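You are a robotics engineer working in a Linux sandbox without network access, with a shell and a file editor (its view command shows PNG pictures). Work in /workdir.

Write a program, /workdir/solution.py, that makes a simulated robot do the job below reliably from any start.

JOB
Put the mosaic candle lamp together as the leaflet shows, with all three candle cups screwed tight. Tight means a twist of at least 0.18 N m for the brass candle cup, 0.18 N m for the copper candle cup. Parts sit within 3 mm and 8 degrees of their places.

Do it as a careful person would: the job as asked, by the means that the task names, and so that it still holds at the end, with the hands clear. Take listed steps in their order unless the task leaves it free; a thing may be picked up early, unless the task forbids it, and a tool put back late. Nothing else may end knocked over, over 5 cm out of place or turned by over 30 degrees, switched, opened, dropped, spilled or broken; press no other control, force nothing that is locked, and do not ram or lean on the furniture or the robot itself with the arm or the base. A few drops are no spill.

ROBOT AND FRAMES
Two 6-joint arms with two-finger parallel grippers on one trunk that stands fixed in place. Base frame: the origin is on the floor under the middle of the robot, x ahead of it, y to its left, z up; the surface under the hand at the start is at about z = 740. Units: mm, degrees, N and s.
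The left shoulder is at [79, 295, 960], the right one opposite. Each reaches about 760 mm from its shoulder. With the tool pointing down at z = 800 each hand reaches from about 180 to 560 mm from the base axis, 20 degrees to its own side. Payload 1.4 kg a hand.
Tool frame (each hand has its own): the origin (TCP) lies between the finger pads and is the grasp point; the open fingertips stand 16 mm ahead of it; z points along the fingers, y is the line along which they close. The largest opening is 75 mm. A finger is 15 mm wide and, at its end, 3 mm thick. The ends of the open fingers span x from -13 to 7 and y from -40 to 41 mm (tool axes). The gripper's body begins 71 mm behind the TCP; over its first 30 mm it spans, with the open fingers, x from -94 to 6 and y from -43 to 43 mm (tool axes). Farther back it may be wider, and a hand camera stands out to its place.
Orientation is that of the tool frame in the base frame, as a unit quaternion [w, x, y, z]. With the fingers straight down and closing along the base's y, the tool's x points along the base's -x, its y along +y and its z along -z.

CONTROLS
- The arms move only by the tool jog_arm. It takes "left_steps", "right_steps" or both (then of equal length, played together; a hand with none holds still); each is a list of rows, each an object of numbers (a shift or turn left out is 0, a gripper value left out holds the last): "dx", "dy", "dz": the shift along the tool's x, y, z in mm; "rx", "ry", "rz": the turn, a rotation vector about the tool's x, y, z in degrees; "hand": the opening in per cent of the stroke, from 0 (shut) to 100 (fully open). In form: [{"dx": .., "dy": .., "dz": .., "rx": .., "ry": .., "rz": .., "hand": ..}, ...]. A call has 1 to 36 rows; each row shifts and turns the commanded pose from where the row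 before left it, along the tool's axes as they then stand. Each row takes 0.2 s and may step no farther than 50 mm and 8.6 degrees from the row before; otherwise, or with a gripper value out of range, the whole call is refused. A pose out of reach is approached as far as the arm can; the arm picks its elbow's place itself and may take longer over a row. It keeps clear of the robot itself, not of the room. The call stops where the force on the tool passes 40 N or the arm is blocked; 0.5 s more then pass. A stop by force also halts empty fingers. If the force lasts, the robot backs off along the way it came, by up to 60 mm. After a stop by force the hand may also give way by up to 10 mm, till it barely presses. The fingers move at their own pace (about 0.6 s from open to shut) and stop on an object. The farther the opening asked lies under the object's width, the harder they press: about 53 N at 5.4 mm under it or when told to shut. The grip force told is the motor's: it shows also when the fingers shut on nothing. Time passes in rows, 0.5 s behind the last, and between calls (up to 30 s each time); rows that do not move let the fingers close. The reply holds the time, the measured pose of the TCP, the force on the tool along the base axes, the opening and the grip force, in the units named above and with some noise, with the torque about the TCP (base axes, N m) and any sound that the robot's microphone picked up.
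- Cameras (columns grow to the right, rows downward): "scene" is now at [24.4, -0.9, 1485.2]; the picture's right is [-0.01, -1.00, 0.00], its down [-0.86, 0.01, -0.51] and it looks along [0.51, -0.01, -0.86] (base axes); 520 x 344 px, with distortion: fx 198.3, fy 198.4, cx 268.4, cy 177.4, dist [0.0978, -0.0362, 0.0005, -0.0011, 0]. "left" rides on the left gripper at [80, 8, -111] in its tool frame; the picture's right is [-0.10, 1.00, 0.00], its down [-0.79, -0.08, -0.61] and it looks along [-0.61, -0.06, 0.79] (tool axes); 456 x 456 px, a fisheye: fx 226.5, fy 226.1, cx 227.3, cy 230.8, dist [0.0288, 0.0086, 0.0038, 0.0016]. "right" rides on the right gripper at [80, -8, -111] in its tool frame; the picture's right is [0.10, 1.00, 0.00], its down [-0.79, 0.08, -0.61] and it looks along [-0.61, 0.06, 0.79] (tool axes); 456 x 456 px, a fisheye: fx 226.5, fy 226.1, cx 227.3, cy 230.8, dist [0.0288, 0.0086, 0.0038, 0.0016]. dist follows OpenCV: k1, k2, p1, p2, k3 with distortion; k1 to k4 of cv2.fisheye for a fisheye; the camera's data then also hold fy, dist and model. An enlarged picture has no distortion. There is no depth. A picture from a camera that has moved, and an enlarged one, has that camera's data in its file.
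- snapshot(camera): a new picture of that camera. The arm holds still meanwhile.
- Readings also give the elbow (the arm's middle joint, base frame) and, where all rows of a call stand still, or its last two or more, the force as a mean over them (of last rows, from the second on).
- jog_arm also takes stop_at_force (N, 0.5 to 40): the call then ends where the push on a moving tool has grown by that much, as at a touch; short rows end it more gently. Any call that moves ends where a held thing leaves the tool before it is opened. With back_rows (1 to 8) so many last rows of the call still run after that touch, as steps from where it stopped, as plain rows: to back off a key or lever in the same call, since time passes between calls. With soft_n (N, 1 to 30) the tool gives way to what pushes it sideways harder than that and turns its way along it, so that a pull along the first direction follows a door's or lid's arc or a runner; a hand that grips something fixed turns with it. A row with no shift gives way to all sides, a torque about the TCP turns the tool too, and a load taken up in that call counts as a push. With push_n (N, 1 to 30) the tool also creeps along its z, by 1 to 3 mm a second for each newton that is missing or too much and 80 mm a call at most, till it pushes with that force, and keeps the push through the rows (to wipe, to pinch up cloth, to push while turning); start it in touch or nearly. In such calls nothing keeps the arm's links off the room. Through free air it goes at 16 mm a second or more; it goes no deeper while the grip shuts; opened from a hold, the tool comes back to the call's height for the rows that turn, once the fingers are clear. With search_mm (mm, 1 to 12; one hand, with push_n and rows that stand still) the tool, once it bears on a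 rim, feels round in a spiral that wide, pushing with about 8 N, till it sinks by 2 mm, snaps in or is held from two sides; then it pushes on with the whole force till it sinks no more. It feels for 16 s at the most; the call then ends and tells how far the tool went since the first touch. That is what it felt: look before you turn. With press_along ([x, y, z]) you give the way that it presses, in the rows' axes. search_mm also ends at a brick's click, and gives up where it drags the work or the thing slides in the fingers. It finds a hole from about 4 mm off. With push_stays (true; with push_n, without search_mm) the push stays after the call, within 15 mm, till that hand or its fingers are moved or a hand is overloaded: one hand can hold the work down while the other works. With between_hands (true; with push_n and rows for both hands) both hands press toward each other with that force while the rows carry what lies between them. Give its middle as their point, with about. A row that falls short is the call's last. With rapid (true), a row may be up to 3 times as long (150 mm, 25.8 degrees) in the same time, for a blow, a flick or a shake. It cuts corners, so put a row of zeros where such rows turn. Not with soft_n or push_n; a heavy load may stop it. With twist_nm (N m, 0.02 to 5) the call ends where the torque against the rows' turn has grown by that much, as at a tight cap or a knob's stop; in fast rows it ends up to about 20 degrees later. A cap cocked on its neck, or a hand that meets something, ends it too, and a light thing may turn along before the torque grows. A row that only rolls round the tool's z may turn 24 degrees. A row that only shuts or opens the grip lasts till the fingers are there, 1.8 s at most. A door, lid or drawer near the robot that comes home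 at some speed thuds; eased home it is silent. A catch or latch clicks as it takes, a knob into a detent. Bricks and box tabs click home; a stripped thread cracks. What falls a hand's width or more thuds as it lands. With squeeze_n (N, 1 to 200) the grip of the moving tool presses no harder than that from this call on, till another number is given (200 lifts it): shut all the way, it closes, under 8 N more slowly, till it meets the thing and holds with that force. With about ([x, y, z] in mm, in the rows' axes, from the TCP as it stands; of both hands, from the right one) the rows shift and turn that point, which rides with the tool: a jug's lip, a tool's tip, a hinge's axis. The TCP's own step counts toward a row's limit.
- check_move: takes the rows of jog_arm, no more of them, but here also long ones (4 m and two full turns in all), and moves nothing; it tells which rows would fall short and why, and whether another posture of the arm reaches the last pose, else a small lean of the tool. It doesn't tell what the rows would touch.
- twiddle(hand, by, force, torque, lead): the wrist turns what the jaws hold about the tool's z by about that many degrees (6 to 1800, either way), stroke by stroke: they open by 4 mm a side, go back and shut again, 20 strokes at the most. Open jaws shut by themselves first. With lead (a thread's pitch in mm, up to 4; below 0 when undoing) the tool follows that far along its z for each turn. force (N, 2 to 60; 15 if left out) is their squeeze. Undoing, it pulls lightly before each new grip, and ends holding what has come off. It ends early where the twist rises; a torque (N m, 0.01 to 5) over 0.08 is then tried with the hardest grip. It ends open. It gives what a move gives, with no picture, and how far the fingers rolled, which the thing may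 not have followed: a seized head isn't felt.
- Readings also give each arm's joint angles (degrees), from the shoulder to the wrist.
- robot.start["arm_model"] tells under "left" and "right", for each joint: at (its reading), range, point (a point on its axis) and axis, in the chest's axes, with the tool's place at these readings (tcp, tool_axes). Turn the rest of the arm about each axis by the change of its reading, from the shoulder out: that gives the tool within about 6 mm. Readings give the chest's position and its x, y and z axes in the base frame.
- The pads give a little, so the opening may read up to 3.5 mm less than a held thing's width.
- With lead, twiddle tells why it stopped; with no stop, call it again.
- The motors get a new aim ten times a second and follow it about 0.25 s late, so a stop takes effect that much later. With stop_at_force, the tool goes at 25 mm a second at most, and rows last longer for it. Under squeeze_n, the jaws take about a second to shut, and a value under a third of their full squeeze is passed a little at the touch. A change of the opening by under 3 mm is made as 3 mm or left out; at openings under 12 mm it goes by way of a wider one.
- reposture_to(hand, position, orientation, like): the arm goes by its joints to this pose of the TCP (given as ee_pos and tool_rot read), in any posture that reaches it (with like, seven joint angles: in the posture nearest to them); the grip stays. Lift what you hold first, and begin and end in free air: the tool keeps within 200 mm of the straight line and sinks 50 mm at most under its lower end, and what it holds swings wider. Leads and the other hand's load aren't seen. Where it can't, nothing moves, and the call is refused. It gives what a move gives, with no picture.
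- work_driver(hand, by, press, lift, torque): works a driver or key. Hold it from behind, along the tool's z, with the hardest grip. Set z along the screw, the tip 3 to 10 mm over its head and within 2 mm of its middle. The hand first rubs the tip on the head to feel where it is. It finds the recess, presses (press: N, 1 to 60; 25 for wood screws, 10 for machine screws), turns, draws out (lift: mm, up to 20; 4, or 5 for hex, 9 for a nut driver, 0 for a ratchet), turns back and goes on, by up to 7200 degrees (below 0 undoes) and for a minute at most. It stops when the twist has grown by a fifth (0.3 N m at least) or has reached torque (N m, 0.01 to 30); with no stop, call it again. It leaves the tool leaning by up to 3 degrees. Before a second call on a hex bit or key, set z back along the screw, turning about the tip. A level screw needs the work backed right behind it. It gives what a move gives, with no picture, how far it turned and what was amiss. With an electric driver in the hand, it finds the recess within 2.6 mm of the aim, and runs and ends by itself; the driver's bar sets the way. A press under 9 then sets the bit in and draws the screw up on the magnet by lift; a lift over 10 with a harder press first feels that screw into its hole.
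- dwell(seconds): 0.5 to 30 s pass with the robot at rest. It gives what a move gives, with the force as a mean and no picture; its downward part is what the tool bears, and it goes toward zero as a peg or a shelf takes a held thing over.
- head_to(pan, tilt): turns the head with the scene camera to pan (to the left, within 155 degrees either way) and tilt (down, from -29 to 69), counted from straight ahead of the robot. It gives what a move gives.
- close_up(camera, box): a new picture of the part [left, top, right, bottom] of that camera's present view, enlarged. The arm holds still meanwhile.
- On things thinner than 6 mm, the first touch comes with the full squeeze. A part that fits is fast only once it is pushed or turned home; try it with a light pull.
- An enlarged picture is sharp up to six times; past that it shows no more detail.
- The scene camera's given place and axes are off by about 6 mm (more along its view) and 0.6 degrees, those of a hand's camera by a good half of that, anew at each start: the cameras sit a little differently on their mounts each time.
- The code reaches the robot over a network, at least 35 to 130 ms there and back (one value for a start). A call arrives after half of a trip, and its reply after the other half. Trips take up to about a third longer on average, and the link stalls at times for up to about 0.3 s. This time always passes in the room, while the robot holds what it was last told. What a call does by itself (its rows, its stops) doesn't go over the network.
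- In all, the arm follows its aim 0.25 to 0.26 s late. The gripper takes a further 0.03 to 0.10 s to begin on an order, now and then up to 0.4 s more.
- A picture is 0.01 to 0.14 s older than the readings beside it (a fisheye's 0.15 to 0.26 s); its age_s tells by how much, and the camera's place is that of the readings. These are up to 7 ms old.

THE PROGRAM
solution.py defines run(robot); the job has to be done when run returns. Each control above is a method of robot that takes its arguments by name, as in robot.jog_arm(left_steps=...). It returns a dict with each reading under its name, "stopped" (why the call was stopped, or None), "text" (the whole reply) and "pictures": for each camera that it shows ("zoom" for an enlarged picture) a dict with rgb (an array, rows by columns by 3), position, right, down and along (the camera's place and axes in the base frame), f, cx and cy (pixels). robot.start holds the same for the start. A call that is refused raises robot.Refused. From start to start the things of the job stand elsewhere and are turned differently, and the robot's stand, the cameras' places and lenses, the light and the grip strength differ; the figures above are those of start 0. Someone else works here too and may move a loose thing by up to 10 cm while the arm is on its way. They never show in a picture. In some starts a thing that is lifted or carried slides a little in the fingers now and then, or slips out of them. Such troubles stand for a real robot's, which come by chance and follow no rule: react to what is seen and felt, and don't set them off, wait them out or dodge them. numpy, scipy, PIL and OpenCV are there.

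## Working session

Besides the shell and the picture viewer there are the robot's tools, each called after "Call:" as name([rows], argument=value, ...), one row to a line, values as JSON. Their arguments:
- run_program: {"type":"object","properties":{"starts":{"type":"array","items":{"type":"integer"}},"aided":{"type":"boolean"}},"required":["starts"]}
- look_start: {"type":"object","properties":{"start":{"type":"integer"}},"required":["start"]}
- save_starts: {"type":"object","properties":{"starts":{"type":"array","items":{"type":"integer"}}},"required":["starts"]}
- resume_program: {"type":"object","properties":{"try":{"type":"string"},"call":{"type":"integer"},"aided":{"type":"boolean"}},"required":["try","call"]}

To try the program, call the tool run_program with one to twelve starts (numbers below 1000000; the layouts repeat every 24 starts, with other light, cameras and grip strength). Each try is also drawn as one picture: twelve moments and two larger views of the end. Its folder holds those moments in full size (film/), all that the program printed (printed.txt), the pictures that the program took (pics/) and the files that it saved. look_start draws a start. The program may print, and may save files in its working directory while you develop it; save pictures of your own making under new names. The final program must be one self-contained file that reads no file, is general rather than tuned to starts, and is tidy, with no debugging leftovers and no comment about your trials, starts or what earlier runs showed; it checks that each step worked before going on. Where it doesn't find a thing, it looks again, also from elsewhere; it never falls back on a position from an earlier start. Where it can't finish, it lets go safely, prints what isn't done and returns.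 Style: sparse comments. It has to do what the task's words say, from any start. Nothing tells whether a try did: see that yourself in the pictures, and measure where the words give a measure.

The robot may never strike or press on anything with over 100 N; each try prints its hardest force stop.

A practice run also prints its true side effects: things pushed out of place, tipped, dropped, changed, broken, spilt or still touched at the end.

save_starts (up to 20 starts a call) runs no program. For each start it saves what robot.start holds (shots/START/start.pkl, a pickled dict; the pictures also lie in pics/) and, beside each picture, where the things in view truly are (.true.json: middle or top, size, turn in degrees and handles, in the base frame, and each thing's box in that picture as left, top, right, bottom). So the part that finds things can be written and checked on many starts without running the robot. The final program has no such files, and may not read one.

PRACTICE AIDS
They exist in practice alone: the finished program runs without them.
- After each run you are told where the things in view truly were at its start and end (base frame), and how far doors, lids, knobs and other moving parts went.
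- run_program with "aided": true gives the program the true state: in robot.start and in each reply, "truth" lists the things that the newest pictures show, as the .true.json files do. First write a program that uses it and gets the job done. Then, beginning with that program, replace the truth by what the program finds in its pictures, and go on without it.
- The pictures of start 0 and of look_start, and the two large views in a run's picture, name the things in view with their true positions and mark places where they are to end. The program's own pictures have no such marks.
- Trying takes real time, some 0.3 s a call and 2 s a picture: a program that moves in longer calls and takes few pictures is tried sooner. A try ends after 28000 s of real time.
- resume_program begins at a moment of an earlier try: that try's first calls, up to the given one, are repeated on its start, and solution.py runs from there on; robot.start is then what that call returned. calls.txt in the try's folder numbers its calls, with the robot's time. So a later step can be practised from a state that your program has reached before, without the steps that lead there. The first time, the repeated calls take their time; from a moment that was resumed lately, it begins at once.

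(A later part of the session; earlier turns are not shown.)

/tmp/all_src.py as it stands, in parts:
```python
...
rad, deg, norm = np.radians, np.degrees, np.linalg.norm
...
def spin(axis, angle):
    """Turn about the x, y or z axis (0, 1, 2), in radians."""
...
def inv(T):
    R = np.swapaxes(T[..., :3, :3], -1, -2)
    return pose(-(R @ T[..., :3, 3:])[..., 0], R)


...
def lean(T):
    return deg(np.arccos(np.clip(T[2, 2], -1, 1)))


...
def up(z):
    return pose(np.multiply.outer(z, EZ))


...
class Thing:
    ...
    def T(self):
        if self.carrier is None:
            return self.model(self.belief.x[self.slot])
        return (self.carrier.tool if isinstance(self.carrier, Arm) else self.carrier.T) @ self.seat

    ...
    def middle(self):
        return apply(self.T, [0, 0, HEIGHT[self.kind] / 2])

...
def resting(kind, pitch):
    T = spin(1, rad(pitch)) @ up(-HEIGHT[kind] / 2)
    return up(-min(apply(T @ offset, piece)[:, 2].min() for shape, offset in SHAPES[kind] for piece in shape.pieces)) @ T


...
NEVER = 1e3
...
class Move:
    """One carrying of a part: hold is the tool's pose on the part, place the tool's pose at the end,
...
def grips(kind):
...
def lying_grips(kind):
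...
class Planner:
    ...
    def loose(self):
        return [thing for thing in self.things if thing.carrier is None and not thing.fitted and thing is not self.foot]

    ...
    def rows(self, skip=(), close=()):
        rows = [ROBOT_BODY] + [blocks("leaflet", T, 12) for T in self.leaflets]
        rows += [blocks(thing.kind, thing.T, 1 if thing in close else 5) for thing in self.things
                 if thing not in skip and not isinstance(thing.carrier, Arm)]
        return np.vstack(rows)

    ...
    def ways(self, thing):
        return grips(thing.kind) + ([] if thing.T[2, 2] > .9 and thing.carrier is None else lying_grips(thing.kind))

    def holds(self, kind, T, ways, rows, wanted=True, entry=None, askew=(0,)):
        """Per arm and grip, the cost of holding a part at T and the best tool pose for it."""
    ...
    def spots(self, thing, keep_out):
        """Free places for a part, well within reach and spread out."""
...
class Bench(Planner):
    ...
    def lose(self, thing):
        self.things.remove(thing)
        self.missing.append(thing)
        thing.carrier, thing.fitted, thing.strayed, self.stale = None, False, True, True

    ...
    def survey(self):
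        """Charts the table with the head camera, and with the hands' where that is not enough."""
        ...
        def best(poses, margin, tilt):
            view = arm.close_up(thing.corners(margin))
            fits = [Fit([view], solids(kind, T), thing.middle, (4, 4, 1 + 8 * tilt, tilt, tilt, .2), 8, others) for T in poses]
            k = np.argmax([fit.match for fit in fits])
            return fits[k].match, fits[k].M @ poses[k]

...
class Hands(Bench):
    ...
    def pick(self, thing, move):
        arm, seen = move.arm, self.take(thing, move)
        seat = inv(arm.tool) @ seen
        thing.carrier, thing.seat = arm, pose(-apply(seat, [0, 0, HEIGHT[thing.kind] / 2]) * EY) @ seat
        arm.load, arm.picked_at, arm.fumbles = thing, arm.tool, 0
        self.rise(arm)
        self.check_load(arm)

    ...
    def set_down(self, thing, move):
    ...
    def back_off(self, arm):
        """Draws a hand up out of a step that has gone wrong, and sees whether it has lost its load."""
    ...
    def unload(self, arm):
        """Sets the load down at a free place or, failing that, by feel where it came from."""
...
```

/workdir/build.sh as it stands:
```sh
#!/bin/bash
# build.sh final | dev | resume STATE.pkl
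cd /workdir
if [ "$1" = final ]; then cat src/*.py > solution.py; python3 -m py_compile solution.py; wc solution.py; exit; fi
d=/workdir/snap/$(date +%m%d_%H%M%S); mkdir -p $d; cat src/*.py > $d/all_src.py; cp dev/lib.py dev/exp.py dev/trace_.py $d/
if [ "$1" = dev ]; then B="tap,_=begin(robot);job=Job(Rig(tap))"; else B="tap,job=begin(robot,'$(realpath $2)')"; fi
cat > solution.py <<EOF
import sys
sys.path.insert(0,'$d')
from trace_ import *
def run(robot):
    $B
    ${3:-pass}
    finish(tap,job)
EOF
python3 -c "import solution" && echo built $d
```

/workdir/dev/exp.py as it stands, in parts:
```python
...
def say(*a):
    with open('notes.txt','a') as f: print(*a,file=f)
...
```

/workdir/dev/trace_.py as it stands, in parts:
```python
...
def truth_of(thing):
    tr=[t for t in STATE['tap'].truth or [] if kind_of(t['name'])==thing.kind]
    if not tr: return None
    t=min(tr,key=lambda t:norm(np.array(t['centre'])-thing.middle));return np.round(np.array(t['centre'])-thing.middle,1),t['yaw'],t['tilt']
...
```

```bash
cd /workdir; cat dev/lib.py; sed -n 1,60p dev/exp.py | cut -c1-220; grep CHECKPOINT runs/037_start1011/notes.txt | head -12; cat src/62_scan.py
```

```text
import glob,pickle,os,sys
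_file=os.path.join(os.path.dirname(os.path.abspath(__file__)),'all_src.py')
if os.path.exists(_file): _src=open(_file).read()
else:
    _src=''.join(open(f).read() for f in sorted(glob.glob('/workdir/src/*.py')));_file='/tmp/all_src.py';open(_file,'w').write(_src)
exec(compile(_src,_file,'exec'))
np.set_printoptions(precision=2,suppress=True,linewidth=170)
def kind_of(n): return [k for k in ('pan','ball','bell','column','cup','candle','shade','foot','bar') if k in n and 'leaflet' not in n].__add__([None])[0]
def tool_of(r,h):
    w,x,y,z=r[h+'_tool_rot'];return pose(r[h+'_ee_pos'],Rotation.from_quat([x,y,z,w]).as_matrix())
def true_pose(t):
    k=kind_of(t['name']);T=pose([*t['centre'][:2],740.])@spin(2,rad(t['yaw']))
    return T
def draw(v,bodies,others=(),sc=2,im=None,col=(255,0,255)):
    if im is None: im=cv2.resize(v.rgb,None,fx=sc,fy=sc,interpolation=cv2.INTER_CUBIC)
    E=outline(v,bodies,others)
    for u in v.project(E[:,:3]): cv2.circle(im,tuple(np.round(((u+.5)*sc-.5)*16).astype(int)),16,col,-1,cv2.LINE_AA,4)
    return im
def moved(M,B): return [(s,M@T) for s,T in B]
def crop(im,u,n=640):
    x=int(np.clip(u[0]-n/2,0,max(0,im.shape[1]-n)));y=int(np.clip(u[1]-n/2,0,max(0,im.shape[0]-n)));return im[y:y+n,x:x+n]
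def save(ims,f='/tmp/a.png',cols=3):
    h=max(i.shape[0] for i in ims);w=max(i.shape[1] for i in ims);W=np.zeros((h*((len(ims)+cols-1)//cols),w*min(cols,len(ims)),3),np.uint8)
    for k,i in enumerate(ims): W[k//cols*h:k//cols*h+i.shape[0],k%cols*w:k%cols*w+i.shape[1]]=i
    cv2.imwrite(f,W[...,::-1])
def load(run): return pickle.load(open(glob.glob(f'/workdir/runs/{run}*/log.pkl')[0],'rb'))
from lib import *
import json,time
class Tap:
    def __init__(s,robot): s.robot=robot;s.times=[];s.t0=time.time();s.start=robot.start;s.Refused=robot.Refused;s.log=[('start',{},robot.start)];s.truth=robot.start.get('truth')
    def __getattr__(s,n):
        def f(**k):
            t0=time.time();r=getattr(s.robot,n)(**k);s.times.append((n,time.time()-t0));s.log.append((n,k,{**r,'pictures':{c:{a:b for a,b in v.items() if a!='rgb'} for c,v in r.get('pictures',{}).items()}}));s.truth=r.ge
            if r.get('stopped'): say('   STOP',len(s.log)-1,n,r['stopped'])
            return r
        return f
    def save(s): say('TIMES total %.0f cpu %.0f'%(time.time()-s.t0,time.process_time()),{n:(sum(m==n for m,t in s.times),round(sum(t for m,t in s.times if m==n))) for n in dict(s.times)});pickle.dump(s.log,open('log.pkl'
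def say(*a):
    with open('notes.txt','a') as f: print(*a,file=f)
def things_from_truth(rig,truth):
    out=[]
    for t in truth:
        k=kind_of(t['name']);seat=HERE;x=[*t['centre'][:2],rad(t['yaw'])]
        if k=='cup': seat=up(13.5)@spin(1,rad(88))@up(-17)
        th=Thing(rig.belief,k,t['name'].split()[0],x,seat,(.6,.6,.02));out.append(th)
    return out
def tw(v): return np.r_[v[:3],deg(v[3:])].round(2)
def show(name,views,bodies,M=HERE,others=()):
    save([draw(v,moved(M,bodies),others,sc=1.5) for v in views],name+'.png')
def freeze(rig,th,name='state'):
    tap=rig.robot;rig.robot=None;pickle.dump((rig,th),open(name+'.pkl','wb'));rig.robot=tap;say('FROZEN',name,'at call',len(tap.log)-1)
def thaw(tap,path):
    rig,th=pickle.load(open(path,'rb'));rig.robot=tap;return rig,th
class X:
    def __init__(s,rig,th): s.rig,s.th,s.b,s.tap=rig,th,rig.belief,rig.robot
    def near(s,kind,p=(0,0)): return min([t for t in s.th if t.kind==kind],key=lambda t:norm(t.T[:2,3]-p))
    def look(s,arm,t,name,search=0,bodies=None,pts=None,pivot=None,learn=True):
        v=arm.close_up(t.corners(search+4) if pts is None else pts);B=bodies or t.bodies
        oth=[x for o in s.th if o is not t and (bodies is None or o.carrier is not t) for x in o.bodies]
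        f=sight(s.b,[v],t,B,t.middle if pivot is None else pivot,oth,search);show(name,[v],B,f.M,oth)
        say('look',name,'%.2f'%f.match,tw(f.lesson[2]),'sd',tw(np.sqrt(np.diag(f.cov))))
        if f.match>.4 and learn: s.b.learn(*f.lesson)
        return f
    def held(s,arm,t,name,sd=(2,2,2,.03,.03,.03)):
        v=arm.close_up(t.corners(5));f=Fit([v],t.bodies,t.middle,sd,4);show(name,[v],t.bodies,f.M);say('held',name,'%.2f'%f.match,tw(twist(f.M,t.middle)))
        if f.match>.4: t.seat=inv(arm.tool)@f.M@t.T
    def go(s,arm,T):
        q,room=arm.solve(T);assert room>1,(room,deg(q));arm.sweep([q])
    def truth(s,k): return [(t['centre'],t['yaw'],t['tilt']) for t in s.tap.truth if k in t['name']]
    def state(s,arm,T,tag=''): say(tag,'miss',tw(twist(arm.tool@inv(T),T[:3,3])),'F',arm.reading('wrist_force'),arm.reading('ft_torque'),'gap',arm.gap)
CHECKPOINT 00u2 call 11
CHECKPOINT 00u1 call 32
CHECKPOINT 00u0 call 53
CHECKPOINT 00 call 114
CHECKPOINT 01 call 171
CHECKPOINT 02 call 226
CHECKPOINT 02 call 333
CHECKPOINT 03 call 337
CHECKPOINT 04 call 389
CHECKPOINT 05 call 439
CHECKPOINT 06 call 489
CHECKPOINT 07 call 529


# ---------------------------------------------------------------- finding things on the table

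CHART_TOP, CHART_SIZE = np.array([950.0, 900]), np.array([920, 1800])


def disc(r):
    return cv2.getStructuringElement(cv2.MORPH_ELLIPSE, (2 * r + 1,) * 2)


def morph(mask, how, kernel):
    return cv2.morphologyEx(mask.astype(np.uint8), how, kernel) > 0


def contours(mask):
    return cv2.findContours(mask.astype(np.uint8), cv2.RETR_EXTERNAL, cv2.CHAIN_APPROX_NONE)[0]


def on_table(rows, columns):
    return np.stack(np.broadcast_arrays(CHART_TOP[0] - rows, CHART_TOP[1] - columns, TABLE), -1)


def front_width(X):
    return np.mean([np.ptp(X[X[:, 0] < X[:, 0].min() + depth, 1]) for depth in (3, 6)])


class Chart(View):
    """Views from one place, redrawn as if the camera looked straight down, at a pixel a millimetre."""

    def __init__(self, views):
        first, eye = views[0], views[0].eye
        coarse = on_table(*np.indices(CHART_SIZE // 4) * 4 + 1.5)
        steep = norm(coarse[..., :2] - eye[:2], axis=-1) < 1.5 * (eye[2] - TABLE)
        rgb, self.valid = np.zeros((*CHART_SIZE, 3), np.uint8), np.zeros(CHART_SIZE, bool)
        for view in views:
            seen = steep.copy()
            seen[steep] = view.shows(coarse[steep], 3)
            seen = cv2.resize(seen.astype(np.float32), None, fx=4, fy=4) > .8
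            rgb[seen] = sample(view.rgb, cv2.resize(view.project(coarse), None, fx=4, fy=4))[seen]
            self.valid |= seen
        cy, cx = CHART_TOP - eye[:2]
        super().__init__(dict(rgb=rgb, position=eye, right=-EY, down=-EX, along=-EZ, f=eye[2] - TABLE, cx=cx, cy=cy), screens=first.screens)
        mount = inv(first.T) @ self.T
        self.slot, self.model = first.slot, lambda x: first.model(x) @ mount
        self.read_colours()

    def read_colours(self):
        """Tint is redness, greenness and brightness against the bare table near by."""
        logs = np.log(cv2.GaussianBlur(self.rgb.astype(np.float32), (0, 0), .8) + 6)
        tint = logs @ np.array([[1, 0, -1], [-.5, 1, -.5], [.33, .33, .33]], np.float32).T
        inner = np.s_[150:720:3, 370:1430:3]
        if self.valid[inner].any():
            tint -= np.median(tint[inner][self.valid[inner]], axis=0)
        bare = (self.valid & (np.abs(tint) < [.2, .08, .6]).all(-1))[::4, ::4, None].astype(np.float32)
        ground = cv2.GaussianBlur(np.dstack([tint[::4, ::4] * bare, bare]), (0, 0), 10)
        self.tint = tint - cv2.resize(ground[..., :3] / (ground[..., 3:] + .01), None, fx=4, fy=4)
        a, b, light = self.tint.transpose(2, 0, 1)
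        dark = 1 - light.clip(max=0)
        solid = (a / .2 / dark) ** 2 + (b / .09 / dark) ** 2 + (light.clip(0) / .35) ** 2 > 1
        solid = morph(morph(solid & self.valid, cv2.MORPH_CLOSE, disc(2)), cv2.MORPH_OPEN, disc(2))
        _, labels, stats, _ = cv2.connectedComponentsWithStats((~solid).astype(np.uint8))
        self.solid = solid | (stats[:, cv2.CC_STAT_AREA] < 1500)[labels]

    def draw(self, bodies, mask=None, corner=(0, 0)):
        """Adds what the bodies cover to the mask."""
        mask = np.zeros(CHART_SIZE, np.uint8) if mask is None else mask
        for shape, T in bodies:
            for piece in shape.pieces:
                X = apply(T, piece)
                X[:, 2] = X[:, 2].clip(max=self.eye[2] - 15)
                cv2.fillConvexPoly(mask, cv2.convexHull(np.round((self.project(X) - corner) * 8).astype(np.int32)), 1, shift=3)
        return mask

    def table_top(self):
        _, labels, stats, _ = cv2.connectedComponentsWithStats(morph(self.valid & ~self.solid, cv2.MORPH_OPEN, disc(20)).astype(np.uint8))
        bare = labels == 1 + stats[1:, cv2.CC_STAT_AREA].argmax()
        top = cv2.fillConvexPoly(np.zeros(CHART_SIZE, np.uint8), cv2.convexHull(cv2.findNonZero(bare.astype(np.uint8))), 1)
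        return morph(top, cv2.MORPH_ERODE, disc(6))

    def leaflet(self, top):
        """The pose of the leaflet, if it is seen: the middle of its front edge, with x pointing behind it."""
        paper = self.solid & top & (np.abs(self.tint[..., :2] - [.3, .02]) < [.3, .09]).all(-1) & (self.tint[..., 2] > 0)
        paper = cv2.fillPoly(np.zeros(CHART_SIZE, np.uint8), contours(morph(paper, cv2.MORPH_CLOSE, disc(8))), 1)
        outlines = contours(morph(paper, cv2.MORPH_OPEN, disc(16)))
        if not outlines:
            return []
        X = on_table(*max(outlines, key=cv2.contourArea)[:, 0, ::-1].T)
        turn = max(spin(2, rad(np.arange(-60, 60.1, .5))), key=lambda turn: front_width(apply(inv(turn), X)))
        X = apply(inv(turn), X)
        y = X[X[:, 0] < X[:, 0].min() + 100, 1]
        return [turn @ pose([X[:, 0].min(), y.min() + 210 if y.mean() > 0 else y.max() - 210, TABLE])]


# Redness and greenness of the paints.
TINTS = {"brass": (1.1, .21), "copper": (1.1, -.05), "white": (.33, .02), "painted": (-.22, .15), "blue": (.1, -.02), "red": (.85, -.14)}
# Angles at which a part can rest, the usual one first.
PITCHES = {"foot": (0,), "bar": (0,), "bell": (0, 114, 180), "ball": (0, 85), "column": (0, 90), "pan": (0, 180),
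           "cup": (88, 0, 180), "candle": (0, 90), "shade": (0, 90, 180)}


@functools.cache
def resting(kind, pitch):
    T = spin(1, rad(pitch)) @ up(-HEIGHT[kind] / 2)
    return up(-min(apply(T @ offset, piece)[:, 2].min() for shape, offset in SHAPES[kind] for piece in shape.pieces)) @ T


def placements(chart, evidence, blob, kind, colour):
    """Ways in which a part could account for a blob, with their scores."""
    rows, columns = blob
    spot, out = on_table(rows.mean(), columns.mean()), []
    for rank, pitch in enumerate(PITCHES[kind]):
        seat = resting(kind, pitch)
        scale = 1 - (apply(seat, [0, 0, min(HEIGHT[kind] / 2, 12 if kind == "foot" else 99)])[2]) / chart.f
        start = pose([*(chart.eye + (spot - chart.eye) * scale)[:2], TABLE])
        for yaw in range(0, 180, 5 if kind == "bar" else 15 if pitch % 180 else 180):
            T = start @ spin(2, rad(yaw)) @ seat
            bodies = solids(kind, T)[:1 if kind == "foot" else None]
            U = chart.project(np.vstack([apply(P, box_corners(shape.low, shape.high)) for shape, P in bodies]).clip(max=chart.eye + [1e4, 1e4, -15]))
            corner, size = U.min(0).astype(int) - 8, np.ptp(U, axis=0).astype(int) + 16
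            if size.max() > 400:
                break
            shape = chart.draw(bodies, np.zeros(size[::-1], np.uint8), corner)
            if not len(rows) / (30 if len(rows) > 6000 else 8) < shape.sum() < 2.2 * len(rows):
                break
            ring = cv2.dilate(shape, disc(7)) - cv2.dilate(shape, disc(3))
            rx, ry = np.ptp(columns) // 2, np.ptp(rows) // 2
            window = np.ix_(np.arange(corner[1] - ry, corner[1] + size[1] + ry).clip(0, CHART_SIZE[0] - 1),
                            np.arange(corner[0] - rx, corner[0] + size[0] + rx).clip(0, CHART_SIZE[1] - 1))
            e, solid = evidence[window], (evidence[window] > 0).astype(np.float32)
            total = lambda image, mask: cv2.matchTemplate(image, mask.astype(np.float32), cv2.TM_CCORR)
            a, b = (total(chart.tint[..., k][window] * solid, shape) / (total(solid, shape) + 1) - TINTS[colour][k] for k in (0, 1))
            score = total(e, shape) / shape.sum() - total(solid, ring) / ring.sum() - (np.hypot(a / .3, b / .08) - 1).clip(0) / 2
            i, j = np.unravel_index(score.argmax(), score.shape)
            if score[i, j] < -.1 and kind != "bar":
                break
            out.append((score[i, j] - .2 * (rank > 0), pose([(ry - i) * scale, (rx - j) * scale, 0]) @ T @ inv(seat), seat))
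    return sorted(out, key=lambda each: -each[0])


def find(chart, region, wanted, known):
    """Looks for the wanted parts (kind, colour) in the region; known bodies are passed over."""
    wanted, known, found, rated = list(wanted), list(known), [], {}
    while wanted:
        open_ = region & chart.valid & ~morph(chart.draw(known), cv2.MORPH_DILATE, disc(3))
        evidence = np.where(chart.solid, 1, -1).astype(np.float32) * open_
        _, labels, stats, _ = cv2.connectedComponentsWithStats(morph(evidence > 0, cv2.MORPH_OPEN, disc(3)).astype(np.uint8))
        guesses = []
        for k in np.flatnonzero((stats[:, cv2.CC_STAT_AREA] > 200) & (stats[:, cv2.CC_STAT_AREA] < 60000)):
            key = tuple(stats[k])
            if key not in rated:
                blob = np.nonzero(labels == k)
                rated[key] = [guess for part in set(wanted) for guess in confirmed(chart, placements(chart, evidence, blob, *part), part, known)]
            guesses += [guess for guess in rated[key] if guess[1] in wanted]
        score, part, base, seat = max(guesses, key=lambda guess: guess[0], default=(0,) * 4)
        if score < .9:
            break
        wanted.remove(part)
        found.append((part, base, seat, score))
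        known += solids(part[0], base @ seat)
    return found


def confirmed(chart, guesses, part, known):
    """Scores the best placements by their edges too."""
    for score, base, seat in guesses[:2]:
        if score > .3:
            for turn in (0, np.pi) if abs(seat[2, 2]) < .9 else (0,):
                T = base @ spin(2, turn)
                fit = Fit([chart], solids(part[0], T @ seat), T[:3, 3], (2, 2, .01, 1e-4, 1e-4, .1), fixed=known)
                yield score + fit.match, part, fit.M @ T, seat


PARTS = [("foot", "brass"), ("bell", "brass"), ("ball", "painted"), ("bar", "brass"), ("column", "brass"), *[("pan", "brass")] * 3,
         *[("cup", "brass")] * 2, ("cup", "copper"), *[("candle", "white")] * 3, *[("shade", "blue")] * 2, ("shade", "red")]
```

```bash
cd /workdir; cat >> dev/trace_.py <<'EOF'
def plant(job,thing,goals):
    kind=thing.kind;ways=grips(kind)+(lying_grips(kind) if thing.lying else []);rows=job.rows([thing])
    here,picks=job.holds(kind,thing.T,ways,rows,askew=(0,-10,10,-20,20) if thing.lying else (0,));best=[]
    for goal in goals:
        there,places=job.holds(kind,goal,ways,rows,here<NEVER);c=here+there;a,g=np.unravel_index(c.argmin(),c.shape)
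        best.append(Move(c[a,g],job.rig.arms[a],ways[g],inv(thing.T)@picks[a,g],places[a,g],goal))
    move=min(best,key=lambda m:m.cost);say('PLANT',thing,move.cost,move.goal[:3,3])
    if move.cost>=NEVER: return
    job.pick(thing,move)
    try: job.set_down(thing,move)
    except Trouble: pass
    if thing in job.things: job.lose(thing)
    for arm in job.rig.arms: job.back_off(arm)
    job.survey();say('PLANTED',thing,thing.middle,lean(thing.T),truth_of(thing))
def tipped_goals(job,thing,pitch,height):
    return [T@spin(2,rad(t))@up(height)@resting(thing.kind,pitch) for T in job.spots(thing,())[:6] for t in range(0,360,45)]
def nearest(job,kind,colour=None,p=(400,0)): return min([t for t in job.loose() if t.kind==kind and colour in (None,t.colour)],key=lambda t:norm(t.middle[:2]-p))
EOF
./build.sh resume runs/037_start1011/state_00.pkl "[setattr(t,'strayed',False) for t in job.things+job.missing]; b=nearest(job,'bell'); plant(job,b,tipped_goals(job,b,100,2)); p=nearest(job,'pan'); plant(job,p,tipped_goals(job,p,114,28)); checkpoint(job,'planted'); del STEPS[1:]"
```

```text
built /workdir/snap/1227_191050
```

Call:
resume_program(try="037_start1011", call=114, aided=true)

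```text
start 1011: the program ran to its end; ended at 394 s after 181 calls; force stops 0; side effects: none; picture: runs/041_start1011/film.png
truly, at the start (base frame, mm): lamp foot middle [365.0, 64.0, 826.0], turned -66.0 degrees; brass bell middle [394.0, -120.0, 753.0], turned 3.0 degrees; painted ball middle [577.0, 135.0, 762.0], turned -16.0 degrees; arm bar middle [420.0, 420.0, 752.0], turned 169.0 degrees; brass column middle [503.0, -72.0, 762.0], turned -124.0 degrees; drip pan middle [550.0, 303.0, 746.0], turned -149.0 degrees; short candle middle [649.0, -326.0, 761.0], turned -90.0 degrees; blue mosaic shade middle [686.0, -25.0, 780.0], turned 2.0 degrees; drip pan middle [447.0, 292.0, 746.0], turned 169.0 degrees; short candle middle [445.0, -370.0, 761.0], turned -3.0 degrees; blue mosaic shade middle [511.0, -233.0, 780.0], turned -2.0 degrees; drip pan middle [643.0, 308.0, 746.0], turned 176.0 degrees; short candle middle [495.0, 27.0, 761.0], turned -115.0 degrees; red mosaic shade middle [273.0, -326.0, 780.0], turned -57.0 degrees; brass candle cup middle [634.0, 45.0, 754.0], turned 88.0 degrees; brass candle cup middle [474.0, -143.0, 754.0], turned -166.0 degrees
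truly, at the end (base frame, mm): lamp foot middle [290.0, 4.0, 826.0], turned -94.0 degrees; brass bell middle [289.0, 4.0, 785.0], turned -4.0 degrees; painted ball middle [577.0, 135.0, 762.0], turned -16.0 degrees; arm bar middle [420.0, 420.0, 752.0], turned 169.0 degrees; brass column middle [503.0, -72.0, 762.0], turned -124.0 degrees; drip pan middle [550.0, 303.0, 746.0], turned -149.0 degrees; short candle middle [649.0, -326.0, 761.0], turned -90.0 degrees; blue mosaic shade middle [686.0, -25.0, 780.0], turned 2.0 degrees; drip pan middle [279.0, -176.0, 746.0], turned 105.0 degrees; short candle middle [445.0, -370.0, 761.0], turned -3.0 degrees; blue mosaic shade middle [511.0, -233.0, 780.0], turned -2.0 degrees; drip pan middle [643.0, 308.0, 746.0], turned 176.0 degrees; short candle middle [495.0, 27.0, 761.0], turned -115.0 degrees; red mosaic shade middle [273.0, -326.0, 780.0], turned -57.0 degrees; brass candle cup middle [634.0, 45.0, 754.0], turned 88.0 degrees; brass candle cup middle [474.0, -143.0, 754.0], turned -166.0 degrees
```

```bash
cd /workdir; grep -vE "^  (fit|lower)" runs/041_start1011/notes.txt | cut -c1-200 | head -90
```

```text
PLANT brass bell 4.59249263042751 [340.   227.2  764.75]
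TAKE 114 brass bell [ 393. -122.  753.] left -100/53 > 89/-47 [340. 227. 765.] w 43 cost 5
  took gap 38.4 truth (array([ 4.3, -0.6,  0. ]), 8.0, 0)
  seat True gap 38.4 mid [-0.28  0.6   5.92] lean 1.7
  seat True gap 38.4 mid [-3.73  0.63  9.4 ] lean 98.0
  seat True gap 38.4 mid [-4.03  0.53  8.95] lean 99.9
  set brass bell truth (array([ 3.6,  2.4, -1. ]), 172.0, 111)
SURVEY 158 17 missing []
PLANTED brass bell [341.37 240.49 757.99] 114.00000000000001 (array([ 2.6,  3.5, -1. ]), 172.0, 111)
PLANT brass pan 6.68103911443774 [ 236.12 -223.88  799.87]
TAKE 158 brass pan [446. 290. 746.] left 49/53 > 44/-61 [ 236. -224.  800.] w 59.5 cost 7
  took gap 58.2 truth (array([1.7, 2.2, 1. ]), 169.0, 0)
  seat True gap 58.2 mid [ 2.8  -0.56 14.44] lean 0.7
  seat True gap 58.2 mid [ 1.34 -0.67 17.62] lean 111.9
  seat True gap 58.2 mid [ 1.   -1.   17.95] lean 113.9
TROUBLE 193 the brass pan is not where it was
SURVEY 203 17 missing []
PLANTED brass pan [ 277.87 -179.72  746.  ] 180.0 (array([1.1, 3.7, 0. ]), 105.0, 180)
CHECKPOINT planted call 203
TAKE 203 brass bell [341. 241. 758.] left 91/-24 > 57/50 [336. 233. 753.] w 43 cost 27
  lies True brass bell lean 114 (array([ 2.9,  3.5, -1. ]), 172.0, 111)
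  took gap 37.8 truth (array([ 2.6,  3.1, -1. ]), 172.0, 111)
  seat True gap 37.8 mid [-4.74  0.55  5.57] lean 110.3
  seat True gap 37.8 mid [-4.55  0.68  5.69] lean 41.4
  seat True gap 37.8 mid [-4.61  0.54  5.65] lean 39.9
  set brass bell truth (array([2.9, 4.1, 0. ]), 170.0, 0)
TAKE 238 brass bell [340. 237. 753.] left -112/-21 > 65/-21 [286.  -0. 772.] w 43 cost 10
  lies True brass bell lean 0 (array([2.9, 4.1, 0. ]), 170.0, 0)
  took gap 39.7 truth (array([4.3, 2.6, 0. ]), 171.0, 0)
  seat True gap 39.4 mid [3.37 0.36 7.32] lean 0.6
  seat True gap 39.4 mid [2.94 0.53 7.09] lean 0.8
  seat True gap 39.4 mid [3.69 0.75 6.87] lean 1.0
  inspect 294 brass bell (array([-0.7,  0.6,  3.1]), 0.2)
  LAMP [290.0, 4.0, 826.0] -94.0 0 [('bell', -1.0, 0.0, 45.0, 0)]
TIME 388.3
CHECKPOINT 01 call 294
DONE
  LAMP [290.0, 4.0, 826.0] -94.0 0 [('bell', -1.0, 0.0, 45.0, 0)]
TIMES total 249 cpu 20 {'jog_arm': (121, 183), 'close_up': (47, 35), 'snapshot': (9, 10), 'head_to': (2, 1), 'dwell': (2, 1)}
```

```bash
cd /workdir; cat >> dev/trace_.py <<'EOF'
def persist(job,fn,n=10):
    for _ in range(n):
        try:
            for arm in job.rig.arms: job.back_off(arm)
            if job.stale: job.survey()
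            for arm in job.rig.arms:
                if arm.load: job.unload(arm)
            return fn()
        except Trouble: pass
EOF
./build.sh resume runs/041_start1011/state_planted.pkl "p=[t for t in job.loose() if t.kind=='pan' and lean(t.T)>90][0]; persist(job,lambda:job.fetch(p,job.foot.T@job.seat_for(0,159),36)); persist(job,lambda:0); checkpoint(job,'righted'); del STEPS[:]"
```

```text
built /workdir/snap/1227_191958
```

Call:
resume_program(try="041_start1011", call=203, aided=true)

```text
start 1011: the program ran to its end; ended at 378 s after 82 calls; force stops 0; side effects: none; picture: runs/042_start1011/film.png
truly, at the start (base frame, mm): lamp foot middle [365.0, 64.0, 826.0], turned -66.0 degrees; brass bell middle [394.0, -120.0, 753.0], turned 3.0 degrees; painted ball middle [577.0, 135.0, 762.0], turned -16.0 degrees; arm bar middle [420.0, 420.0, 752.0], turned 169.0 degrees; brass column middle [503.0, -72.0, 762.0], turned -124.0 degrees; drip pan middle [550.0, 303.0, 746.0], turned -149.0 degrees; short candle middle [649.0, -326.0, 761.0], turned -90.0 degrees; blue mosaic shade middle [686.0, -25.0, 780.0], turned 2.0 degrees; drip pan middle [447.0, 292.0, 746.0], turned 169.0 degrees; short candle middle [445.0, -370.0, 761.0], turned -3.0 degrees; blue mosaic shade middle [511.0, -233.0, 780.0], turned -2.0 degrees; drip pan middle [643.0, 308.0, 746.0], turned 176.0 degrees; short candle middle [495.0, 27.0, 761.0], turned -115.0 degrees; red mosaic shade middle [273.0, -326.0, 780.0], turned -57.0 degrees; brass candle cup middle [634.0, 45.0, 754.0], turned 88.0 degrees; brass candle cup middle [474.0, -143.0, 754.0], turned -166.0 degrees
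truly, at the end (base frame, mm): lamp foot middle [290.0, 4.0, 826.0], turned -94.0 degrees; brass bell middle [344.0, 244.0, 757.0], turned 172.0 degrees; painted ball middle [577.0, 135.0, 762.0], turned -16.0 degrees; arm bar middle [420.0, 420.0, 752.0], turned 169.0 degrees; brass column middle [503.0, -72.0, 762.0], turned -124.0 degrees; drip pan middle [550.0, 303.0, 746.0], turned -149.0 degrees; short candle middle [649.0, -326.0, 761.0], turned -90.0 degrees; blue mosaic shade middle [686.0, -25.0, 780.0], turned 2.0 degrees; drip pan middle [366.0, -237.0, 746.0], turned -61.0 degrees; short candle middle [445.0, -370.0, 761.0], turned -3.0 degrees; blue mosaic shade middle [511.0, -233.0, 780.0], turned -2.0 degrees; drip pan middle [643.0, 308.0, 746.0], turned 176.0 degrees; short candle middle [495.0, 27.0, 761.0], turned -115.0 degrees; red mosaic shade middle [273.0, -326.0, 780.0], turned -57.0 degrees; brass candle cup middle [634.0, 45.0, 754.0], turned 88.0 degrees; brass candle cup middle [474.0, -143.0, 754.0], turned -166.0 degrees
```

```bash
cd /workdir; grep -vE "^  (fit|lower)" runs/042_start1011/notes.txt | cut -c1-200 | head -60
```

```text
TAKE 203 brass pan [ 278. -180.  746.] right 109/53 > 113/-61 [ 378. -275.  794.] w 59.5 cost 36
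  lies True brass pan lean 180 (array([0.1, 2.7, 0. ]), 105.0, 180)
  took gap 58.2 truth (array([0.8, 1.5, 1. ]), 105.0, 180)
  seat True gap 58.2 mid [ 3.95  0.87 14.21] lean 179.5
  seat True gap 58.2 mid [ 4.4   0.78 14.85] lean 66.1
  seat True gap 58.2 mid [ 3.79  0.46 15.11] lean 66.2
TROUBLE 234 the brass pan is not where it was
SURVEY 244 17 missing []
TAKE 244 brass pan [ 365. -243.  746.] right 59/15 > 45/15 [287.  -0. 899.] w 59.5 cost 10
  lies True brass pan lean 0 (array([-0.7,  4.9,  0. ]), -61.0, 0)
  took gap 58.2 truth (array([1.3, 4.3, 1. ]), -61.0, 0)
  seat True gap 58.2 mid [ 2.12  0.46 11.  ] lean 1.1
  seat True gap 58.2 mid [ 2.17  0.38 10.79] lean 1.1
CHECKPOINT righted call 284
DONE
  LAMP [290.0, 4.0, 826.0] -94.0 0 []
TIMES total 98 cpu 9 {'jog_arm': (55, 71), 'close_up': (21, 13), 'snapshot': (4, 4), 'head_to': (1, 1), 'dwell': (1, 1)}
```

```bash
cd /workdir; grep CHECKPOINT runs/037_start1012/notes.txt | head -8;  ./build.sh resume runs/037_start1012/state_02.pkl "[setattr(t,'strayed',False) for t in job.things+job.missing]; c=nearest(job,'cup'); F=across(job.foot.T); plant(job,c,[F@pose([97,-8,0])@spin(2,rad(t))@resting('cup',88) for t in (60,90,120,240,270,300)]); k=nearest(job,'candle'); plant(job,k,[F@pose([-92,0,0])]); Planner.trapped=lambda s:[]; persist(job,lambda:job.step(*STEPS[2])); checkpoint(job,'bar'); persist(job,lambda:job.fetch(c,job.foot.T@job.seat_for(0,163),32)); persist(job,lambda:0); checkpoint(job,'cup'); persist(job,lambda:job.fetch(k,job.foot.T@job.seat_for(0,179),40)); del STEPS[:]"
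```

```text
CHECKPOINT 00u2 call 11
CHECKPOINT 00u1 call 32
CHECKPOINT 00u0 call 49
CHECKPOINT 00 call 134
CHECKPOINT 01 call 193
CHECKPOINT 02 call 246
CHECKPOINT 03 call 392
CHECKPOINT 04 call 443
built /workdir/snap/1227_192334
```

Call:
resume_program(try="037_start1012", call=246, aided=true)

```text
start 1012: the program ran to its end; ended at 1068 s after 492 calls; force stops 0; side effects: none; picture: runs/043_start1012/film.png
truly, at the start (base frame, mm): lamp foot middle [475.0, -76.0, 826.0], turned 7.0 degrees; brass bell middle [286.0, 381.0, 753.0], turned -37.0 degrees; painted ball middle [568.0, 309.0, 762.0], turned -14.0 degrees; arm bar middle [710.0, 36.0, 752.0], turned -79.0 degrees; brass column middle [431.0, 185.0, 762.0], turned -44.0 degrees; drip pan middle [420.0, 457.0, 746.0], turned -134.0 degrees; short candle middle [371.0, 87.0, 761.0], turned 34.0 degrees; blue mosaic shade middle [287.0, 23.0, 780.0], turned 14.0 degrees; drip pan middle [225.0, 135.0, 746.0], turned 104.0 degrees; short candle middle [594.0, -22.0, 761.0], turned 44.0 degrees; blue mosaic shade middle [552.0, -259.0, 780.0], turned -91.0 degrees; drip pan middle [598.0, 448.0, 746.0], turned -12.0 degrees; short candle middle [406.0, -321.0, 761.0], turned -51.0 degrees; red mosaic shade middle [781.0, -153.0, 780.0], turned -112.0 degrees; brass candle cup middle [637.0, 39.0, 754.0], turned 118.0 degrees; brass candle cup middle [389.0, -215.0, 754.0], turned -69.0 degrees
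truly, at the end (base frame, mm): lamp foot middle [289.0, -37.0, 826.0], turned 22.0 degrees; brass bell middle [289.0, -37.0, 785.0], turned -96.0 degrees; painted ball middle [289.0, -36.0, 820.0], turned -68.0 degrees; arm bar middle [289.0, -36.0, 854.0], turned -67.0 degrees; brass column middle [431.0, 185.0, 762.0], turned -44.0 degrees; drip pan middle [420.0, 457.0, 746.0], turned -134.0 degrees; short candle middle [284.0, -305.0, 761.0], turned -112.0 degrees; blue mosaic shade middle [263.0, 433.0, 780.0], turned 173.0 degrees; drip pan middle [363.0, 352.0, 746.0], turned -136.0 degrees; short candle middle [594.0, -22.0, 761.0], turned 44.0 degrees; blue mosaic shade middle [552.0, -259.0, 780.0], turned -91.0 degrees; drip pan middle [598.0, 448.0, 746.0], turned -12.0 degrees; short candle middle [406.0, -321.0, 761.0], turned -51.0 degrees; red mosaic shade middle [781.0, -153.0, 780.0], turned -112.0 degrees; brass candle cup middle [637.0, 39.0, 754.0], turned 118.0 degrees; brass candle cup middle [402.0, -204.0, 757.0], turned 75.0 degrees
```

```bash
cd /workdir; grep -vE "^  (fit|lower|seat)" runs/043_start1012/notes.txt | cut -c1-200 | head -80
```

```text
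PLANT brass cup 5.162099189087273 [273.97  56.05 753.  ]
TAKE 246 brass cup [ 388. -213.  754.] right 19/0 > 82/0 [274.  56. 753.] w 34.0 cost 5
  lies True brass cup lean 88 (array([ 1.4, -2.5,  0.4]), -69.0, 88)
  took gap 33.5 truth (array([ 0.6, -2. ,  0.4]), -93.0, 88)
  set brass cup truth (array([ 2. , -5.9,  0.4]), -84.0, 85)
SURVEY 296 17 missing []
PLANTED brass cup [257.74  53.1  753.6 ] 88.0 (array([ 1.3, -4.1,  0.4]), -84.0, 85)
PLANT white candle 4.580426000875509 [ 321.  -119.7  740. ]
TAKE 296 white candle [370.  92. 764.] right -10/42 > 92/42 [ 321. -120.  740.] w 18 cost 5
  took gap 16.6 truth (array([ 1.1, -4.4, -2. ]), 34.0, 1)
  set white candle truth (array([ 1. , -5.8, -3. ]), 136.0, 0)
SURVEY 343 17 missing []
PLANTED white candle [ 320.93 -121.03  764.  ] 0.0 (array([ 1.1, -4. , -3. ]), 136.0, 0)
TAKE 343 brass bar [710.  42. 752.] left 21/56 > 59/56 [515. 241. 740.] w 8 cost 13
  took gap 7.2 truth (array([ 0.6, -6.8, -0.5]), -79.0, 0)
  slid z0 t0 F3,0 | z0 t0 F3,2 | z0 t0 F3,2 | z1 t1 F5,0 | z1 t1 F5,-0 | z1 t0 F1,-1 | z2 t0 F5,1 | z2 t1 F5,0 | z2 t1 F0,-0 | z1 t1 F2,0 | z2 t1 F4,0 | z2 t1 F3,0 | z1 t1 F3,0 | z2 t2 F4,-2 | z1 t1 F
TAKE 398 brass bar [509. 237. 752.] left -44/42 > -60/42 [ 280. -280.  740.] w 32 cost 20
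  took gap 29.5 truth (array([ 1.4, -6. ,  0.5]), -44.0, 0)
  set brass bar truth (array([ 3.7, -4.7, -0.5]), -59.0, 0)
TAKE 434 brass bar [ 280. -281.  752.] right -59/-14 > -67/-14 [286. -33. 842.] w 32 cost 11
  took gap 29.9 truth (array([ 2.6, -4.9,  0.5]), -60.0, 0)
  seek 473 ['the right tool went since the first touch: [0.9, 0.2, -61.3]'] gap 29.9
  inspect 480 brass bar (array([ 0.3, -0.5,  0.8]), 0.7)
CHECKPOINT bar call 480
TAKE 480 brass pan [223. 141. 746.] left 0/-29 > 119/-29 [360. 360. 740.] w 59.5 cost 18
  took gap 56.9 truth (array([ 2.6, -5.2,  1. ]), 104.0, 0)
  set brass pan truth (array([ 1.8, -7.7,  0. ]), -136.0, 0)
TAKE 512 blue shade [320. 241. 780.] left 50/10 > -19/10 [260. 440. 740.] w 60 cost 15
  took gap 59.0 truth (array([ 1.1, -5.6,  0. ]), -116.0, 0)
  set blue shade truth (array([ 2.3, -7.2,  0. ]), 173.0, 0)
PUSH 540 brass cup [258.  54. 754.] left 80/-35 [[232.0, 89.0, 762.0], [225.0, 50.0, 762.0], [319.0, 84.0, 762.0]] cost 2
TROUBLE 559 the brass cup has been pushed aside
SURVEY 571 17 missing []
TAKE 571 brass cup [330.  61. 754.] left 39/0 > -48/0 [267. 169. 753.] w 34.0 cost 29
  lies True brass cup lean 88 (array([ 2. , -4.2, -0.6]), -132.0, 88)
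  took gap 33.5 truth (array([ 1.2, -4.7, -0.6]), -132.0, 88)
  set brass cup truth (array([ 1.8, -6.1, -0.6]), 137.0, 88)
TAKE 600 brass cup [280. 180. 754.] left 40/-33 > -90/55 [ 400. -200.  740.] w 27 cost 19
  lies True brass cup lean 88 (array([ 1.8, -6.1, -0.6]), 137.0, 88)
  took gap 25.9 truth (array([ 0.8, -6.9, -0.6]), 134.0, 89)
  set brass cup truth (array([ 1.7, -5.3,  0. ]), 75.0, 0)
TAKE 631 brass cup [ 401. -204.  757.] right -80/0 > -58/0 [288. -31. 903.] w 28 cost 10
  lies True brass cup lean 0 (array([ 1.7, -5.3,  0. ]), 75.0, 0)
  took gap 25.9 truth (array([ 1.4, -4.2,  0. ]), 75.0, 0)
  set brass cup truth (array([ 1.7, -3.7,  0. ]), 75.0, 0)
CHECKPOINT cup call 668
PUSH 668 white candle [ 321. -121.  764.] right -87/-21 [[293.0, -126.0, 762.0], [293.0, -126.0, 762.0], [353.0, -126.0, 762.0]] cost -3
TROUBLE 689 the white candle has been pushed aside
SURVEY 703 17 missing []
TAKE 703 white candle [ 366. -118.  764.] right -39/-14 > -68/-14 [288. -30. 919.] w 18 cost 12
  lies True white candle lean 0 (array([ 4.3, -3.8, -3. ]), 138.0, 0)
  took gap 16.9 truth (array([ 2.1, -4.2, -3. ]), 138.0, 0)
DONE
  set white candle truth (array([ 3.3, -3.5, -3. ]), -112.0, 0)
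  LAMP [289.0, -37.0, 826.0] 22.0 0 [('bell', 0.0, 0.0, 45.0, 0), ('ball', 0.0, 1.0, 80.0, 0), ('bar', 0.0, 1.0, 114.0, 0)]
TIMES total 592 cpu 73 {'jog_arm': (347, 424), 'close_up': (110, 71), 'snapshot': (27, 23), 'head_to': (4, 2), 'dwell': (4, 2)}
```

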